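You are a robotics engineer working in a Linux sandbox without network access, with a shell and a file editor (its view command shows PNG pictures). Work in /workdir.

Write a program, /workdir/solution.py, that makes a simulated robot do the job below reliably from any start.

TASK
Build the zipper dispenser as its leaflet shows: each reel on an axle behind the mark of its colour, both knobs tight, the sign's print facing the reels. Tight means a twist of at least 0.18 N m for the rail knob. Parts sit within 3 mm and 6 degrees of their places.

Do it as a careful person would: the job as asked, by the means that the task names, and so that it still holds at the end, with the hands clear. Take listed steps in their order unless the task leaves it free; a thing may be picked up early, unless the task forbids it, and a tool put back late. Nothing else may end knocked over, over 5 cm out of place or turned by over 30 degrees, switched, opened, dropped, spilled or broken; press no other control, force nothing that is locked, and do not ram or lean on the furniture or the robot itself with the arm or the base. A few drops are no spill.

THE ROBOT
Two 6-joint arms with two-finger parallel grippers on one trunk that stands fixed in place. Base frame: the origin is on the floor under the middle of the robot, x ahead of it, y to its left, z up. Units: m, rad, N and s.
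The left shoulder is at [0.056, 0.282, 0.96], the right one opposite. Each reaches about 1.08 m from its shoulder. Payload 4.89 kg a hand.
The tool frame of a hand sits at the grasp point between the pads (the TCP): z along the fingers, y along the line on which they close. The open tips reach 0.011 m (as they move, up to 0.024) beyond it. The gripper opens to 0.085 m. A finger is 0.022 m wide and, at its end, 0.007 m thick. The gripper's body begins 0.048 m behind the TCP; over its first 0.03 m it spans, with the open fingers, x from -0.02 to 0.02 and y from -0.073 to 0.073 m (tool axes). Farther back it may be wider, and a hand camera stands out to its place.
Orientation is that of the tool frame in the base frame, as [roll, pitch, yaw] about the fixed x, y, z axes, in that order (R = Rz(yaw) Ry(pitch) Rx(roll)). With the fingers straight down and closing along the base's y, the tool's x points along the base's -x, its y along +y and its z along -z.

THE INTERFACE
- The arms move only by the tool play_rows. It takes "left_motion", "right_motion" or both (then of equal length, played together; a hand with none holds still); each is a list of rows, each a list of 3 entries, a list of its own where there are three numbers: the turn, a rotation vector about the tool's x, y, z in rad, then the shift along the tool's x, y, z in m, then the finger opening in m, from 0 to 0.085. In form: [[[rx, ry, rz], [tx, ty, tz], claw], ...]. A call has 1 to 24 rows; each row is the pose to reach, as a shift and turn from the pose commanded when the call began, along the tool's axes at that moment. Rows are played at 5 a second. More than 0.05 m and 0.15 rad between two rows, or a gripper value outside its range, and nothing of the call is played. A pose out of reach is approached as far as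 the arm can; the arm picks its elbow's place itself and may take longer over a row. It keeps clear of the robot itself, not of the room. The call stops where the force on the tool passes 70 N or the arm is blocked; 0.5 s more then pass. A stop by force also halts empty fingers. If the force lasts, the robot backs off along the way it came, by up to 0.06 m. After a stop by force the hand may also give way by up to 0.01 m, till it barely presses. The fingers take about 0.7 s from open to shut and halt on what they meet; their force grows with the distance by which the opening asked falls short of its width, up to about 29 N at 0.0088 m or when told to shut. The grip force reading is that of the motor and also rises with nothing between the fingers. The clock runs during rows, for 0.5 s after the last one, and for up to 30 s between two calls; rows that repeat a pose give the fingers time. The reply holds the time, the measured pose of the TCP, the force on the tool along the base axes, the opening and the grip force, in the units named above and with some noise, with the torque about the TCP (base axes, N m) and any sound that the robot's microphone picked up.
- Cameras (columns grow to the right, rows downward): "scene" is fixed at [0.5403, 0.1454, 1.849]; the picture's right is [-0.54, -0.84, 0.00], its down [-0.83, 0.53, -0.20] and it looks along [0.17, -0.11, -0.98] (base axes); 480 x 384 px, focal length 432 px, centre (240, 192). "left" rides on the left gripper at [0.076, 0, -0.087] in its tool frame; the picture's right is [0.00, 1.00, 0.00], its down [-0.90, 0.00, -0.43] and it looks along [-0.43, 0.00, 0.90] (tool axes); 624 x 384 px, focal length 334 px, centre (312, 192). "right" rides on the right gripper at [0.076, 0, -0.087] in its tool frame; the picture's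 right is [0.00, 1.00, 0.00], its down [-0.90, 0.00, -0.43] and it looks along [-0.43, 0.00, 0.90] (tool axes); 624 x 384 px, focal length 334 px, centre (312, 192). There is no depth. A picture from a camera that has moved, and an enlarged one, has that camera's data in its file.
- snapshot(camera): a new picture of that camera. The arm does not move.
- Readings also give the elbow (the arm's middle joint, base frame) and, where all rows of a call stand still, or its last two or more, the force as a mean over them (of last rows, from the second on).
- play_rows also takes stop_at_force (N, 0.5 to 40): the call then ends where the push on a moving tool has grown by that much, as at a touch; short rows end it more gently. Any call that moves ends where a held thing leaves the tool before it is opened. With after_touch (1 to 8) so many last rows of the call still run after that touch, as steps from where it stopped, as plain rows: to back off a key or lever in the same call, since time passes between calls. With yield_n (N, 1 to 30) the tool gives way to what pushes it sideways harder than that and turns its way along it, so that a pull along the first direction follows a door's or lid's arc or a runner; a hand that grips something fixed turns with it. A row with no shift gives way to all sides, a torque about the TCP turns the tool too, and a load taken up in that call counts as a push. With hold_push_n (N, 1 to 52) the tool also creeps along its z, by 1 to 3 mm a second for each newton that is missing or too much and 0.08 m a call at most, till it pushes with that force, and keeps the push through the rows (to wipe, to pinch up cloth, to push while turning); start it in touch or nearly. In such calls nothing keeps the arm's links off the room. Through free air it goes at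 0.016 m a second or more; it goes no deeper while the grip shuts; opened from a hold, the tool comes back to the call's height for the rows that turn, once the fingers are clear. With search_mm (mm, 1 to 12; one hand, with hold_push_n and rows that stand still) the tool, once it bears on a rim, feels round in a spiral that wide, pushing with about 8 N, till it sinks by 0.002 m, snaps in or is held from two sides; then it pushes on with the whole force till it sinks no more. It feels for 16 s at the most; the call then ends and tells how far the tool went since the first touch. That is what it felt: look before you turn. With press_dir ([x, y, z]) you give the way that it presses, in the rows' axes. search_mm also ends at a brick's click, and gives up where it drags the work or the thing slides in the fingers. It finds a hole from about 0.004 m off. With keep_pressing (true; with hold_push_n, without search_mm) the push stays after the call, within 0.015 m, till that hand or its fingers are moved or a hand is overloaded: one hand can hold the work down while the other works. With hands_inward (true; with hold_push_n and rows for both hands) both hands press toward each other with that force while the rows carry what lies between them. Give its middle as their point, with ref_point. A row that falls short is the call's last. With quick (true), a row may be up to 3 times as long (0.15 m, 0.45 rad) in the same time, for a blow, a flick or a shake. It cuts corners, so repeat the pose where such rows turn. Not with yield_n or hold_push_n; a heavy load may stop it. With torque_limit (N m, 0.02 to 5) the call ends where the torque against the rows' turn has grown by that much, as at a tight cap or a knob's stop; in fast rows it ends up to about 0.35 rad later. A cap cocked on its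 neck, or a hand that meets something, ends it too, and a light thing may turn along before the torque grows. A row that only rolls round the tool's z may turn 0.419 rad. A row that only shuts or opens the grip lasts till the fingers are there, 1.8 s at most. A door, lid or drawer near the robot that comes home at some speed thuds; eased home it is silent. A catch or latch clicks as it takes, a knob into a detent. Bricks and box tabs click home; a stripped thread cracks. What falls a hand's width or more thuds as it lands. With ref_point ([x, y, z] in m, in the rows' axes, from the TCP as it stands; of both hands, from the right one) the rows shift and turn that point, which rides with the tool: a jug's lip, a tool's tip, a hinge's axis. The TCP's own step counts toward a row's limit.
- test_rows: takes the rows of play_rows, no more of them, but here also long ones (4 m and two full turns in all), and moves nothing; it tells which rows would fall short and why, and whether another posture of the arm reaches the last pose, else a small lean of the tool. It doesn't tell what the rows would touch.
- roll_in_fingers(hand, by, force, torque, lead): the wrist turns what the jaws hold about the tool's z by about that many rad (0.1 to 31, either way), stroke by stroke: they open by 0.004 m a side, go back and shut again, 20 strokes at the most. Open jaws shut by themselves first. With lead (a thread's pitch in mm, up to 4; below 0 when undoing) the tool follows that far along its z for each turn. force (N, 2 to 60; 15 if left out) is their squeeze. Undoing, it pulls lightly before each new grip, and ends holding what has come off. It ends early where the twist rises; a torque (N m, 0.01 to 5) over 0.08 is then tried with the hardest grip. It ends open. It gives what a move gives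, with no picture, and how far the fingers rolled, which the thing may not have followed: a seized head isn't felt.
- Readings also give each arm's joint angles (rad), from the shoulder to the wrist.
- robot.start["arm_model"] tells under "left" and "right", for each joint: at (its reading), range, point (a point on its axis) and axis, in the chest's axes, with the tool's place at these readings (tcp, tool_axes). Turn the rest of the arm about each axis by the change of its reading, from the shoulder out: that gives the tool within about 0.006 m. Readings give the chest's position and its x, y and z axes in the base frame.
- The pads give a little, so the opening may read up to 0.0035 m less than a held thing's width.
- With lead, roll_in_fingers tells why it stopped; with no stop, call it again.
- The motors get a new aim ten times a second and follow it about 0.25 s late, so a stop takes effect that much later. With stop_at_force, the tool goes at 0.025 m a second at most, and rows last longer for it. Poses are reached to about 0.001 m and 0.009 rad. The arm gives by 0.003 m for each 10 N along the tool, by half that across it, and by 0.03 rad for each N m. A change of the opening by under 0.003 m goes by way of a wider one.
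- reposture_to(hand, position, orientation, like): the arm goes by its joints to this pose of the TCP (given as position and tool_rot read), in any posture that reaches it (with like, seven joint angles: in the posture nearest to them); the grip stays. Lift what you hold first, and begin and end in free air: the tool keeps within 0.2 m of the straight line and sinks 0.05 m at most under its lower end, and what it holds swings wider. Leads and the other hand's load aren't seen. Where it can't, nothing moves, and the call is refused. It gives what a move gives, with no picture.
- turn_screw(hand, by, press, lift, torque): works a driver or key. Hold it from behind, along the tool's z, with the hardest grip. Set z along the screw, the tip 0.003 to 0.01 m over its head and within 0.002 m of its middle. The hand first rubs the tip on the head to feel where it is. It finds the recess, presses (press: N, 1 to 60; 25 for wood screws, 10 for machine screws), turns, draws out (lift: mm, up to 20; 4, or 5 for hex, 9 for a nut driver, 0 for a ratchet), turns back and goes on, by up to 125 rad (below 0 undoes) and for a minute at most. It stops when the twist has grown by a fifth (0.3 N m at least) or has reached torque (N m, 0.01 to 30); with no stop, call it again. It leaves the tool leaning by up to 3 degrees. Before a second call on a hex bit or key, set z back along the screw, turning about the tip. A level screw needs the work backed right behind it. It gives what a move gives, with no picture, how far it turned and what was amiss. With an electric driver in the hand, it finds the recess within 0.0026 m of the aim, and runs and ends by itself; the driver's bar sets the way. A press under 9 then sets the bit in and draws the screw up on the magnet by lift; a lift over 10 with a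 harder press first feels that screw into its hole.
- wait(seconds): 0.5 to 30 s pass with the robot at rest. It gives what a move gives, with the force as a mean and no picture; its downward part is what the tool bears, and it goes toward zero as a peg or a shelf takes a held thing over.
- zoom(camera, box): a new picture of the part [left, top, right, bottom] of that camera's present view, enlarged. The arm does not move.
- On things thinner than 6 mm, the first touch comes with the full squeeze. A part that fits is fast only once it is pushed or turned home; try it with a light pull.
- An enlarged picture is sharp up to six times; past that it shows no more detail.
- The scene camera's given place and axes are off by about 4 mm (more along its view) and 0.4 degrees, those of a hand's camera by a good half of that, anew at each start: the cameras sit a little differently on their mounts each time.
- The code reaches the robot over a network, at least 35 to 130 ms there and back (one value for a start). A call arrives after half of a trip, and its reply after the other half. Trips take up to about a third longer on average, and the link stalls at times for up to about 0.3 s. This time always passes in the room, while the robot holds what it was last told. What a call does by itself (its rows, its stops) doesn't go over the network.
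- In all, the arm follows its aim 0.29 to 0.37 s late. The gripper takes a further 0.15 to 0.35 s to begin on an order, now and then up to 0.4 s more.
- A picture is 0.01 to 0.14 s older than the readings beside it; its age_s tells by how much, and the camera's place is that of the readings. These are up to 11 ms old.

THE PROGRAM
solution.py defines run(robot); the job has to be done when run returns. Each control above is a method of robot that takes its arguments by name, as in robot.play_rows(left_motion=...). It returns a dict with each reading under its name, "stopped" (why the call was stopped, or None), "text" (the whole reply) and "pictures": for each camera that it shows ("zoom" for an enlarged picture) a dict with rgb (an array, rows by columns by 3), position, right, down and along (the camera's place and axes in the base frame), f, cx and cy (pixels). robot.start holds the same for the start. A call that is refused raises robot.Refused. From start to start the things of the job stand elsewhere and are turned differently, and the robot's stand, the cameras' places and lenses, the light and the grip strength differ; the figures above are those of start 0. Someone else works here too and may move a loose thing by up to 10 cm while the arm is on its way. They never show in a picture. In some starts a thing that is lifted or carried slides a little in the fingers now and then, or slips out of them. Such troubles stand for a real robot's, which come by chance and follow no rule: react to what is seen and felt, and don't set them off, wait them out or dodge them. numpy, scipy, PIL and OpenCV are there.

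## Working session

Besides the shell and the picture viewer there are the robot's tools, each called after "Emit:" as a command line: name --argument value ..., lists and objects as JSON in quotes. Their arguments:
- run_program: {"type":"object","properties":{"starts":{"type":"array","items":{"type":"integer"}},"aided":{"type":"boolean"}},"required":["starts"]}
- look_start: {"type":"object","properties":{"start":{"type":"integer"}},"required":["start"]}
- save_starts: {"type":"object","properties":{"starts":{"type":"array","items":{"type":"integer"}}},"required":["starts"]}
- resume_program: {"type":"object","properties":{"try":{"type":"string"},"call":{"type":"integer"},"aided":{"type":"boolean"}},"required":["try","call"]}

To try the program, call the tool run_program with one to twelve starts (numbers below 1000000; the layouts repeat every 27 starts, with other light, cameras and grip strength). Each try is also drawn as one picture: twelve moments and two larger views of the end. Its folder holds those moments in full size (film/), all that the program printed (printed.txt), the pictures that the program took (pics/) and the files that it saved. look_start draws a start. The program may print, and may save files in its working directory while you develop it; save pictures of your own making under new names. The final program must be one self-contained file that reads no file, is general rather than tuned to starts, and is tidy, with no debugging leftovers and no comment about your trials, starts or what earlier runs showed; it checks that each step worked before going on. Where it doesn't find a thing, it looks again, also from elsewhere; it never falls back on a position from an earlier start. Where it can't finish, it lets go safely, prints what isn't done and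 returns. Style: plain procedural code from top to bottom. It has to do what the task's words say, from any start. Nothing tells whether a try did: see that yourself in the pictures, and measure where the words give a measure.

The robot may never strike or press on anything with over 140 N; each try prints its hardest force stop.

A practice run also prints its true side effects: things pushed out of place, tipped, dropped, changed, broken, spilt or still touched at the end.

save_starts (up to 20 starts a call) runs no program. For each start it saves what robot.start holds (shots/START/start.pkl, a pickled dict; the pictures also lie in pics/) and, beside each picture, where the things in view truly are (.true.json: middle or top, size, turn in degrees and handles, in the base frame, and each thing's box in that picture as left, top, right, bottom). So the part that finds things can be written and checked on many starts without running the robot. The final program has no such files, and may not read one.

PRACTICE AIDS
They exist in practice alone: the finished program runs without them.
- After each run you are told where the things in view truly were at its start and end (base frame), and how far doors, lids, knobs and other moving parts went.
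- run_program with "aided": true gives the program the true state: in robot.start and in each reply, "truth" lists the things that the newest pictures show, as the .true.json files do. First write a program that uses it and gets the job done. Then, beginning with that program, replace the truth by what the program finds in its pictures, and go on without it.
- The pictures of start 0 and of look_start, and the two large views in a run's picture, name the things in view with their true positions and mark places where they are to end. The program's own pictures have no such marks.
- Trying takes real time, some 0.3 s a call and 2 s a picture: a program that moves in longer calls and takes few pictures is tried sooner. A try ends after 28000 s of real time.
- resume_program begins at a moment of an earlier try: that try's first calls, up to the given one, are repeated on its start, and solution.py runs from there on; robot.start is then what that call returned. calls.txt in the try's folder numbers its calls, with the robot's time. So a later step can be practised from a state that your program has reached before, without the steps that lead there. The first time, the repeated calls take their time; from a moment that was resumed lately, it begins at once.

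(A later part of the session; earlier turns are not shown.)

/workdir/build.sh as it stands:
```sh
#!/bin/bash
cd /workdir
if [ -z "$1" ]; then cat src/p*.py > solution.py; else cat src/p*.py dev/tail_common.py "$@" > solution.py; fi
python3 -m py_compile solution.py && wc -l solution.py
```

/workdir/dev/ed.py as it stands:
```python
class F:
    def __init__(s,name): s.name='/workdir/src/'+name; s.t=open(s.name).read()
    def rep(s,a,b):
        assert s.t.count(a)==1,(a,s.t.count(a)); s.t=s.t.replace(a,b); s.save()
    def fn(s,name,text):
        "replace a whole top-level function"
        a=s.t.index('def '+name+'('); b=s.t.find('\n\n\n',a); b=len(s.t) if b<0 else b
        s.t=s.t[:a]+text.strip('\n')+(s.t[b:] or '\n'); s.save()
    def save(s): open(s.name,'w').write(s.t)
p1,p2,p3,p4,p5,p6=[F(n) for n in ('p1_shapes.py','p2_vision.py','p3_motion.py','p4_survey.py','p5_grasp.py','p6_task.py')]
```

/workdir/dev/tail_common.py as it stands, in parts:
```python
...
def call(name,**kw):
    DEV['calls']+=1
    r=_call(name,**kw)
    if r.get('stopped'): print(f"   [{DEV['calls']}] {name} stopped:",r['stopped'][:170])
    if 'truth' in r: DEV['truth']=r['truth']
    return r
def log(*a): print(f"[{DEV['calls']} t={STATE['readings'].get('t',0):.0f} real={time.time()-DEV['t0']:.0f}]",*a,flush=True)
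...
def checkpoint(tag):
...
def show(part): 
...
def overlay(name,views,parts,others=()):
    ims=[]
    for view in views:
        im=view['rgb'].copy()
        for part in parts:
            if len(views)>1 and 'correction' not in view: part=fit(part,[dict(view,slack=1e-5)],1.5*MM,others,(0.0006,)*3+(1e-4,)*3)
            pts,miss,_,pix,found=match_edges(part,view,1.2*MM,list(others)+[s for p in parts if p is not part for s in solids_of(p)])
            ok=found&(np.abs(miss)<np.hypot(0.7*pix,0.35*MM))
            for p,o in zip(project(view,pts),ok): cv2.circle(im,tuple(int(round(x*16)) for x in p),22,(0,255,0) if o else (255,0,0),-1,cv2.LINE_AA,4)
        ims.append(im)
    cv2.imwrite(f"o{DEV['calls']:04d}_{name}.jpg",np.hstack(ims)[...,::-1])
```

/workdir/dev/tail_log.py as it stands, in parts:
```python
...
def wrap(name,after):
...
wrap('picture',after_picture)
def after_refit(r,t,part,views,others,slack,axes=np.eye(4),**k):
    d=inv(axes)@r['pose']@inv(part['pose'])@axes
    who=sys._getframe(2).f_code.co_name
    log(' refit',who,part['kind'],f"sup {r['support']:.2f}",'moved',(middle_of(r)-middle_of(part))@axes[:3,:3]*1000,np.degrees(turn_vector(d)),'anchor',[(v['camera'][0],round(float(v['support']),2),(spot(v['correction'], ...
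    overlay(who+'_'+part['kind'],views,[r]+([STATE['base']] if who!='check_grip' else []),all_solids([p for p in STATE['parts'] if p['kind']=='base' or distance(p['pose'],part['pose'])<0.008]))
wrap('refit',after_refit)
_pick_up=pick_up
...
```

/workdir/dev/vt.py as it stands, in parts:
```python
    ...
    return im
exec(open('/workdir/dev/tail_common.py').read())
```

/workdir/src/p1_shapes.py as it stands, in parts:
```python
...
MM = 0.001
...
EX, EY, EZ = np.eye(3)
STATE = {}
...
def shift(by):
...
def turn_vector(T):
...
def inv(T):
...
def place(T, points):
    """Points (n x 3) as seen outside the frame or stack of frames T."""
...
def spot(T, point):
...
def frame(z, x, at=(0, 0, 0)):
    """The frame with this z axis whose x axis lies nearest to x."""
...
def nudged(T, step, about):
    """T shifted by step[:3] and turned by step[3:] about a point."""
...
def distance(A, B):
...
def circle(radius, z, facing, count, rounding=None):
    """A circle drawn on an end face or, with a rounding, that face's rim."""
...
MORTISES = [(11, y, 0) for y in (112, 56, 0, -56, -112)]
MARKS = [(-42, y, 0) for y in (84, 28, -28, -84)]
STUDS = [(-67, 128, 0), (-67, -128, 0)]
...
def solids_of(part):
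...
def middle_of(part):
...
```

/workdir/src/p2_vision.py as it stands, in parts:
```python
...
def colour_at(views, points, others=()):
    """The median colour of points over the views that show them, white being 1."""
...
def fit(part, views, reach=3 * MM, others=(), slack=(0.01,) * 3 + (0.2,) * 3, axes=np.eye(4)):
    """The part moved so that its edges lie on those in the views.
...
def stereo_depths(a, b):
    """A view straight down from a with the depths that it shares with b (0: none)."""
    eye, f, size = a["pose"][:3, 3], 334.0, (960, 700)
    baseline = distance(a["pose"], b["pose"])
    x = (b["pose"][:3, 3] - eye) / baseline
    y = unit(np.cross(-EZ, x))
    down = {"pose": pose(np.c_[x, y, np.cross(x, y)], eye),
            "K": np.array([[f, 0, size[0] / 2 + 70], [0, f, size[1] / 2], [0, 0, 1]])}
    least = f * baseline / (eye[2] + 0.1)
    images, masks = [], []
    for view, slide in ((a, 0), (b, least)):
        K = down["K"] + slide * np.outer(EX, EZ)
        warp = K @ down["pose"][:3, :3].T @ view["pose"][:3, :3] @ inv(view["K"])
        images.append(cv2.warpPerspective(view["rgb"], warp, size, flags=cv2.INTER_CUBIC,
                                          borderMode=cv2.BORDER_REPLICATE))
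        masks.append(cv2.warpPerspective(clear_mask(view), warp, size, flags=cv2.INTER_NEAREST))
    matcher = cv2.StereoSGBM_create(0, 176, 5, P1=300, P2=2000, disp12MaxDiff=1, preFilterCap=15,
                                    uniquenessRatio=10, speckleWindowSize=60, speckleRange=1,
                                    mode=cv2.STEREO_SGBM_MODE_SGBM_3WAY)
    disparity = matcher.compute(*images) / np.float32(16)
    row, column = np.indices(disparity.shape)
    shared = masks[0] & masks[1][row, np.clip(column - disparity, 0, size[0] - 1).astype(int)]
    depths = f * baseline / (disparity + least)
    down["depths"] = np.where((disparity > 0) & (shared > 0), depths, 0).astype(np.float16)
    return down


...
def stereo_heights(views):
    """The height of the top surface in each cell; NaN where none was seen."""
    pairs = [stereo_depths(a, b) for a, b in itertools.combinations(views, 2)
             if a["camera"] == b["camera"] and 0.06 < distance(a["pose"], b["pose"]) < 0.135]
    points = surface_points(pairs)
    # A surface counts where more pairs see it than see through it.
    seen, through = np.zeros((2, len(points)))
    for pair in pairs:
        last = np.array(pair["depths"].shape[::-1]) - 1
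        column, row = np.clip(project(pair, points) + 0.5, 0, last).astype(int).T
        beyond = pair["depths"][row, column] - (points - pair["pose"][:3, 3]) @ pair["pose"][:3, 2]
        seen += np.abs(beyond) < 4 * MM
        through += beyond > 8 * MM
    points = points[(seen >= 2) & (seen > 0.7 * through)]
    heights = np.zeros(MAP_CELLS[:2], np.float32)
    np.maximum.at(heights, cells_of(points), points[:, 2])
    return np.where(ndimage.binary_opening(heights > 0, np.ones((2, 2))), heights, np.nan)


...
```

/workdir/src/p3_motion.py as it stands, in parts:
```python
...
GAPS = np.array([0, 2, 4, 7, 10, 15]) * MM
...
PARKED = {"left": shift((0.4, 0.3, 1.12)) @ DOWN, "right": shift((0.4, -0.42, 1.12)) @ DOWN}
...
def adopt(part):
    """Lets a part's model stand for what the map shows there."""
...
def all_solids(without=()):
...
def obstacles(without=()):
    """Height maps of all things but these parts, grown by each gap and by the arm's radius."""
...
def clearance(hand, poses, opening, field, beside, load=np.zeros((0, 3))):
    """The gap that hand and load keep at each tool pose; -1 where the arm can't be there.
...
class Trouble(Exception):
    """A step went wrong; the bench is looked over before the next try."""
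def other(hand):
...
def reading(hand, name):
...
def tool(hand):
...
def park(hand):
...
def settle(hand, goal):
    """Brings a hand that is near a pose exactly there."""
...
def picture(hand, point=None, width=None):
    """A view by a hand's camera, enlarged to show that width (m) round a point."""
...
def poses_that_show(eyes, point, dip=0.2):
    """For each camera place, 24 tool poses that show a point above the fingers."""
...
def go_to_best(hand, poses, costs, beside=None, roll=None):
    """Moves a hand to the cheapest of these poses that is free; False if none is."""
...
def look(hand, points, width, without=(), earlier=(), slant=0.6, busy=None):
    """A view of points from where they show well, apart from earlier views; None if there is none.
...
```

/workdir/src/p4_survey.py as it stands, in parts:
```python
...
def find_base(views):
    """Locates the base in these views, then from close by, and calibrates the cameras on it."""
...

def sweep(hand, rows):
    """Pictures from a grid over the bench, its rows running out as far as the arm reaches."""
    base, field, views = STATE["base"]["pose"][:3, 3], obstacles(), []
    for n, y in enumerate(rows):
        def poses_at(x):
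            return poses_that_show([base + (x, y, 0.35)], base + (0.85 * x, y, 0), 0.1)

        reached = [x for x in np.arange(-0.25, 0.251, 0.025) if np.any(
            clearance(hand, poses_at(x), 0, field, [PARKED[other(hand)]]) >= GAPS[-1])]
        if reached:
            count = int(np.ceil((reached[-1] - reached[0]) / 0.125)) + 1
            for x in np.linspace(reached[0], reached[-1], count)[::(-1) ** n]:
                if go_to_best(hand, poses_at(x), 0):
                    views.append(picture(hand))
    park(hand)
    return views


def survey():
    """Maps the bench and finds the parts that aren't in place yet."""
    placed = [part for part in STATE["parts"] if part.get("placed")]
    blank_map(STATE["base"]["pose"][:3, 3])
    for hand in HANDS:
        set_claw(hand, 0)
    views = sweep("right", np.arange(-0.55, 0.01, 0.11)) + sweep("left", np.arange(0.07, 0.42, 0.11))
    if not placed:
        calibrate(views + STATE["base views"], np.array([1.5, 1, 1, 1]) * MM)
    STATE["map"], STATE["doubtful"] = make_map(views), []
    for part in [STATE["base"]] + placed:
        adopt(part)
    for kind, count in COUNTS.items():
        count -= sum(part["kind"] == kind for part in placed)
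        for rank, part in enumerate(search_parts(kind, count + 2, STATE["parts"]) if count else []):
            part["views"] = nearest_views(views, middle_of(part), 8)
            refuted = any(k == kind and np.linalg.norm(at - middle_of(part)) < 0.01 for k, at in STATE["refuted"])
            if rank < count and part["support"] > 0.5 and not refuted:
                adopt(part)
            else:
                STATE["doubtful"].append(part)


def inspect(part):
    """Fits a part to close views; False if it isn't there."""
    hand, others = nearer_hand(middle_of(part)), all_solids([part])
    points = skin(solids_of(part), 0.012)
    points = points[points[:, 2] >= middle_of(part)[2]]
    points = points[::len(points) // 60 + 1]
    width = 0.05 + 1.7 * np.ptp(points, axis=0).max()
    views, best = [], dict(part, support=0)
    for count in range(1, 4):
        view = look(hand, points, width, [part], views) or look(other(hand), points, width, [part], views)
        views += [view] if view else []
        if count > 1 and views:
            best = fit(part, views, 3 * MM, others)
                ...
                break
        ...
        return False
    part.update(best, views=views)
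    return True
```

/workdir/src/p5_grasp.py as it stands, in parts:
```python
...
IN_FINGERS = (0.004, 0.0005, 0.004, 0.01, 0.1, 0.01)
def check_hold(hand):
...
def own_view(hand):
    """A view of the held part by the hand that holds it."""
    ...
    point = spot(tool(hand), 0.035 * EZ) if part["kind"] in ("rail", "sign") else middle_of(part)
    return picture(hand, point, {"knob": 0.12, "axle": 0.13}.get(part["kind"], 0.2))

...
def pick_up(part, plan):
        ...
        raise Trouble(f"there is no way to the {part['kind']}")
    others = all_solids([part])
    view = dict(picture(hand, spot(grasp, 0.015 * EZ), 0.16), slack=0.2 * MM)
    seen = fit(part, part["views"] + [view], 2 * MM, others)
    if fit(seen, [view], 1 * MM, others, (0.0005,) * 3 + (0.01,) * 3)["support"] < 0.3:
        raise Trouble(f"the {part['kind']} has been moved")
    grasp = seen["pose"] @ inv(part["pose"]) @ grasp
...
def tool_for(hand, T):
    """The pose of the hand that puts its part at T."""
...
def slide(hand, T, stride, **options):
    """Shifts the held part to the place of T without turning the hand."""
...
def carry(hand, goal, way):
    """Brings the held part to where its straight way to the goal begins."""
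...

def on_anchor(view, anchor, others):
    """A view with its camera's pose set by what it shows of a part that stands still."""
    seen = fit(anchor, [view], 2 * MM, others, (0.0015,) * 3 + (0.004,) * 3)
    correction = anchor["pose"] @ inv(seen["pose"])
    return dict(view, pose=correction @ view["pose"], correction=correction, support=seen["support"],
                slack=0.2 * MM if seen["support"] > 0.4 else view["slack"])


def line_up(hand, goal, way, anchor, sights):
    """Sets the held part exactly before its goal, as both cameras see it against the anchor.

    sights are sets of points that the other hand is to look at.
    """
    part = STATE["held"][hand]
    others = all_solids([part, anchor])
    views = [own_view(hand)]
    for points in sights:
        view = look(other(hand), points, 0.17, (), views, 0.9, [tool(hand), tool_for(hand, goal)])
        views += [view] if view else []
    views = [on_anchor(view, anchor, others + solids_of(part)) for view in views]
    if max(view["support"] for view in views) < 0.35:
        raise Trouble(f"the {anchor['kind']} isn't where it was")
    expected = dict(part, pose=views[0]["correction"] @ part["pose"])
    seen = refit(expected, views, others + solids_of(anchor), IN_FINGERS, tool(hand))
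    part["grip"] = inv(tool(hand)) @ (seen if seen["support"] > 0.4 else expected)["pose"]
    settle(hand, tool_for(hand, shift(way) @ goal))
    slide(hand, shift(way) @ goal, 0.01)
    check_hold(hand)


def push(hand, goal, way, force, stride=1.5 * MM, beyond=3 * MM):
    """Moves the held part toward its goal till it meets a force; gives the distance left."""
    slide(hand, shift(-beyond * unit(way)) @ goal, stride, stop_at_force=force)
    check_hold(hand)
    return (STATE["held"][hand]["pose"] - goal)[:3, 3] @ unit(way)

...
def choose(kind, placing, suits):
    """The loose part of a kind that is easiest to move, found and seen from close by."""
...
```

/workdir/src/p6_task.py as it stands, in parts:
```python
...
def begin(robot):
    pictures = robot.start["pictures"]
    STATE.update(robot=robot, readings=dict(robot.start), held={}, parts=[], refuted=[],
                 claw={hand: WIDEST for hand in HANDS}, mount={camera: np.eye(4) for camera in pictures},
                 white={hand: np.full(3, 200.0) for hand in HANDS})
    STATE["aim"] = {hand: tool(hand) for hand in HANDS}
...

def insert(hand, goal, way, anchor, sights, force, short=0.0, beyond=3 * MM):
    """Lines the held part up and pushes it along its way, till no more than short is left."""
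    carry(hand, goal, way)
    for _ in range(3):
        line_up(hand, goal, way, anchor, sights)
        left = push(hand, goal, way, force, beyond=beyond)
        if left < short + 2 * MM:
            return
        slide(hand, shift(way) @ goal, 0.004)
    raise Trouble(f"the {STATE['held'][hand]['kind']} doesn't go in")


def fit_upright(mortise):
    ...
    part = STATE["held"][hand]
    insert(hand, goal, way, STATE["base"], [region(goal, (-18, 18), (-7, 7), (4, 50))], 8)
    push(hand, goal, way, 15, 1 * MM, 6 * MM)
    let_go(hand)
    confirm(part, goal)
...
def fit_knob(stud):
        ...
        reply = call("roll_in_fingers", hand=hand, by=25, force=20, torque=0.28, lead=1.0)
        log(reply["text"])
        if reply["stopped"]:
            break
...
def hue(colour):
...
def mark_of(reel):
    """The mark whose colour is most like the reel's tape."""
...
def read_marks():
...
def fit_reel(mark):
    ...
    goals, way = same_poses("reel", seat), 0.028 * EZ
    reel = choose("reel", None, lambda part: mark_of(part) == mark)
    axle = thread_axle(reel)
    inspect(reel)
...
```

```bash
cd /workdir; cat > /tmp/e.py <<'EOF'
exec(open('/workdir/dev/ed.py').read())
p4.fn('sweep','''
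def sweep(hand, rows):
    """Pictures from a grid over the bench, its rows running out as far as the arm reaches."""
    base, field, views = STATE["base"]["pose"][:3, 3], obstacles(), []
    for n, y in enumerate(rows):
        def poses_at(x):
            return poses_that_show([base + (x, y, 0.35)], base + (0.85 * x, y, 0))

        reached = [x for x in np.arange(-0.225, 0.251, 0.025) if np.any(
            clearance(hand, poses_at(x), 0, field, [PARKED[other(hand)]]) >= GAPS[-1])]
        if reached:
            count = int(np.ceil((reached[-1] - reached[0]) / 0.101)) + 1
            for x in np.linspace(reached[0], reached[-1], count)[::(-1) ** n]:
                # Neighbouring pictures overlap best where the camera keeps one heading.
                if go_to_best(hand, poses_at(x), -4 * poses_at(x)[..., :3, 0] @ (EX + EY)):
                    views.append(picture(hand))
    park(hand)
    return views
''')
p4.rep('''    views = sweep("right", np.arange(-0.55, 0.01, 0.11)) + sweep("left", np.arange(0.07, 0.42, 0.11))
''','''    rows = np.arange(-0.54, 0.46, 0.09) + STATE["chance"].uniform(-0.02, 0.02)
    views = sweep("right", rows[:7]) + sweep("left", rows[6:])
''')
p2.rep('''    down["depths"] = np.where((disparity > 0) & (shared > 0), depths, 0).astype(np.float16)
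''','''    valid = (disparity > 0) & (shared > 0)
    left, top, width, height = cv2.boundingRect(valid.astype(np.uint8))
    depths = np.where(valid, depths, 0)[top:top + height, left:left + width]
    down["depths"] = np.pad(depths, 1).astype(np.float16)
    down["K"][:2, 2] -= left - 1, top - 1
''')
p2.rep('''distance(a["pose"], b["pose"]) < 0.135]''','''distance(a["pose"], b["pose"]) < 0.13]''')
p6.rep('''held={}, parts=[], refuted=[],
''','''held={}, parts=[], refuted=[],
                 chance=np.random.default_rng(0),
''')
p4.rep('''    part.update(best, views=views)
''','''    if part["kind"] == "knob" and abs(best["pose"][2, 2]) > 0.98:
        level = frame(EZ, EX, middle_of(best)) @ shift(-0.01 * EZ)
        best = fit(dict(best, pose=level), views, 2 * MM, others, (0.003,) * 3 + (1e-4,) * 3)
    part.update(best, views=views)
''')
p5.fn('refit','''
def refit(part, views, others, slack, axes=None, good=0.6):
    """The best fit near a part's pose, with wider guesses where the first is poor."""
    axes = shift(middle_of(part)) if axes is None else axes
    if part["kind"] == "knob":
        slack = np.minimum(slack, (1, 1, 1, 0.004, 0.004, 0.004))
    best = fit(part, views, 2.5 * MM, others, slack, axes)
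    for step in np.random.default_rng(0).normal(size=(30, 2, 3)) * np.reshape(slack, (2, 3)):
        if best["support"] < good:
            guess = dict(part, pose=nudged(part["pose"], (step @ axes[:3, :3].T).ravel(), axes[:3, 3]))
            tried = fit(guess, views, 2.5 * MM, others, slack, axes)
            best = tried if tried["support"] > best["support"] + 0.03 else best
    return best
''')
p5.rep('''    others = all_solids([part])
    view = dict(picture(hand, spot(grasp, 0.015 * EZ), 0.16), slack=0.2 * MM)
    seen = fit(part, part["views"] + [view], 2 * MM, others)
    if fit(seen, [view], 1 * MM, others, (0.0005,) * 3 + (0.01,) * 3)["support"] < 0.3:
''','''    view = picture(hand, spot(grasp, 0.015 * EZ), 0.4 if part["kind"] in ("rail", "sign") else 0.16)
    seen = refit(part, [dict(view, slack=0.1 * MM)], all_solids([part]), (0.001,) * 3 + (0.01,) * 3)
    if seen["support"] < 0.35:
''')
p5.rep('''{"knob": 0.12, "axle": 0.13}.get(part["kind"], 0.2))''','''{"knob": 0.14, "axle": 0.14, "rail": 0.3, "sign": 0.3}.get(part["kind"], 0.2))''')
p5.fn('on_anchor','''
def on_anchor(view, anchor, others):
    """A view with its camera's pose set by what it shows of a part that stands still."""
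    seen = refit(anchor, [dict(view, slack=0.1 * MM)], others, (0.0015,) * 3 + (0.004,) * 3, good=0.75)
    if seen["support"] < 0.45:
        return dict(view, correction=np.eye(4), support=seen["support"], slack=1 * MM)
    correction = anchor["pose"] @ inv(seen["pose"])
    return dict(view, pose=correction @ view["pose"], correction=correction, support=seen["support"], slack=0.2 * MM)
''')
p5.fn('line_up','''
def line_up(hand, goal, way, anchor, sights):
    """Sets the held part exactly before its goal, as both cameras see it against the anchor.

    sights are sets of points that the other hand is to look at.  Gives the
    goal as the hand's own readings will have it.
    """
    part = STATE["held"][hand]
    others = all_solids([part, anchor])
    views = [own_view(hand)]
    for points in sights:
        view = look(other(hand), points, 0.17, (), views, 0.9, [tool(hand), tool_for(hand, goal)])
        views += [view] if view else []
    views = [on_anchor(view, anchor, others + solids_of(part)) for view in views]
    if max(view["support"] for view in views) < 0.45:
        raise Trouble(f"the {anchor['kind']} isn't where it was")
    correction = views[0]["correction"]
    expected = dict(part, pose=correction @ part["pose"])
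    seen = refit(expected, views, others + solids_of(anchor), IN_FINGERS, tool(hand), 0.68)
    if seen["support"] > 0.4:
        part["grip"] = inv(correction @ tool(hand)) @ seen["pose"]
    aim = inv(correction) @ goal
    settle(hand, tool_for(hand, shift(way) @ aim))
    slide(hand, shift(way) @ aim, 0.01)
    check_hold(hand)
    return aim
''')
p6.fn('insert','''
def insert(hand, goal, way, anchor, sights, force, short=0.0, beyond=3 * MM):
    """Lines the held part up and pushes it along its way, till no more than short is left."""
    carry(hand, goal, way)
    for _ in range(3):
        aim = line_up(hand, goal, way, anchor, sights)
        if push(hand, aim, way, force, beyond=beyond) < short + 2 * MM:
            return
        slide(hand, shift(way) @ aim, 0.004)
    raise Trouble(f"the {STATE['held'][hand]['kind']} doesn't go in")
''')
p6.rep('''(4, 50))], 8)
    push(hand, goal, way, 15, 1 * MM, 6 * MM)
''','''(4, 50))], 15, beyond=6 * MM)
''')
p6.fn('mark_of','''
def reel_for(mark):
    """The loose reel that goes behind a mark, when each free mark gets the reel most like it."""
    reels = [part for part in STATE["parts"] if part["kind"] == "reel" and not part.get("placed")]
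    marks = range(MARKS.index(mark), len(MARKS))
    for part in STATE["doubtful"]:
        if len(reels) < len(marks) and part["kind"] == "reel" and inspect(part):
            adopt(part)
            reels.append(part)
    if len(reels) < len(marks):
        raise Trouble("a reel is not to be seen")
    tape = np.vstack([circle(*ring, 1, 48)[:, :3] for ring in ((42.5, 8), (42.5, -8), (33, 13.5), (33, -13.5))])
    hues = []
    for reel in reels:
        points = place(reel["pose"], tape)
        on_top = points[points[:, 2] >= np.percentile(points[:, 2], 80)]
        hues.append(np.nan_to_num(hue(colour_at(reel["views"], on_top, solids_of(reel))), nan=1 / 3))
    order = min(itertools.permutations(range(len(reels))), key=lambda order: sum(
        np.sum((hues[n] - STATE["hues"][m]) ** 2) for n, m in zip(order, marks)))
    log("hues", np.array(hues) * 100, order)
    return reels[order[0]]
''')
p6.rep('''    reel = choose("reel", None, lambda part: mark_of(part) == mark)
''','''    reel = reel_for(mark)
    if not inspect(reel):
        raise Trouble("the reel isn't where it was")
''')
p6.rep('''        log(reply["text"])
''','''        log(reply["text"][reply["text"].index("fingers rolled"):], reading(hand, "position") * 1000, reading(hand, "mean force"))
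''')
EOF
python3 /tmp/e.py; python3 - <<'EOF'
s=open('/workdir/dev/tail_log.py').read()
a=s.index('def after_refit');b=s.index("wrap('refit'")
s=s[:a]+'''def after_refit(r,t,part,views,others,slack,axes=None,*a,**k):
    who=sys._getframe(2).f_code.co_name
    if who=='on_anchor': return
    axes=shift(middle_of(part)) if axes is None else axes
    d=inv(axes)@r['pose']@inv(part['pose'])@axes
    log(' refit',who,part['kind'],f"sup {r['support']:.2f}",'moved',(middle_of(r)-middle_of(part))@axes[:3,:3]*1000,np.degrees(turn_vector(d)),*[f"{v['camera'][0]} {v['support']:.2f} {(spot(v['correction'],middle_of(part))-middle_of(part))*1000}" for v in views if 'correction' in v])
    anchor=sys._getframe(2).f_locals.get('anchor',STATE['base'] if who=='confirm' else None)
    overlay(who+'_'+part['kind'],views,[r]+([anchor] if anchor else []),all_solids([p for p in STATE['parts'] if p is anchor or (p['kind']==part['kind'] and distance(p['pose'],part['pose'])<0.012)]))
'''+s[b:]
open('/workdir/dev/tail_log.py','w').write(s)
s=open('/workdir/dev/tail_common.py').read()
s=s.replace("if len(views)>1 and 'correction' not in view: part=fit(","if len(parts)==1 and len(views)>1 and 'correction' not in view: parts=[part]=[fit(").replace("(0.0006,)*3+(1e-4,)*3)","(0.0006,)*3+(1e-4,)*3)]")
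s=s.replace("r['stopped'][:170]","r['stopped'][:90]")
open('/workdir/dev/tail_common.py','w').write(s)
EOF
cat > dev/tail_a.py <<'EOF'
def attempt(f,*a):
    log('=====',f.__name__,a)
    try: f(*a)
    except Trouble as e:
        log('TROUBLE',e)
        if STATE['held']: checkpoint('stuck');return False
    checkpoint(f.__name__[4:]);return True
STEPS=[(fit_upright,m) for m in MORTISES]+[(fit_rail,)]+[(fit_knob,s) for s in STUDS]+[(fit_reel,m) for m in MARKS]+[(fit_sign,)]
def first(robot):
    begin(robot)
    ok=find_base(list(STATE['lens'].values()))
    log('base',ok,show(STATE['base']));read_marks()
    survey();checkpoint('survey')
EOF
cat > /tmp/run.py <<'EOF'
def run(robot):
    first(robot)
    for s in STEPS[:6]:
        if not attempt(*s): return
EOF
./build.sh dev/tail_log.py dev/tail_a.py /tmp/run.py
```

```text
1876 solution.py
```

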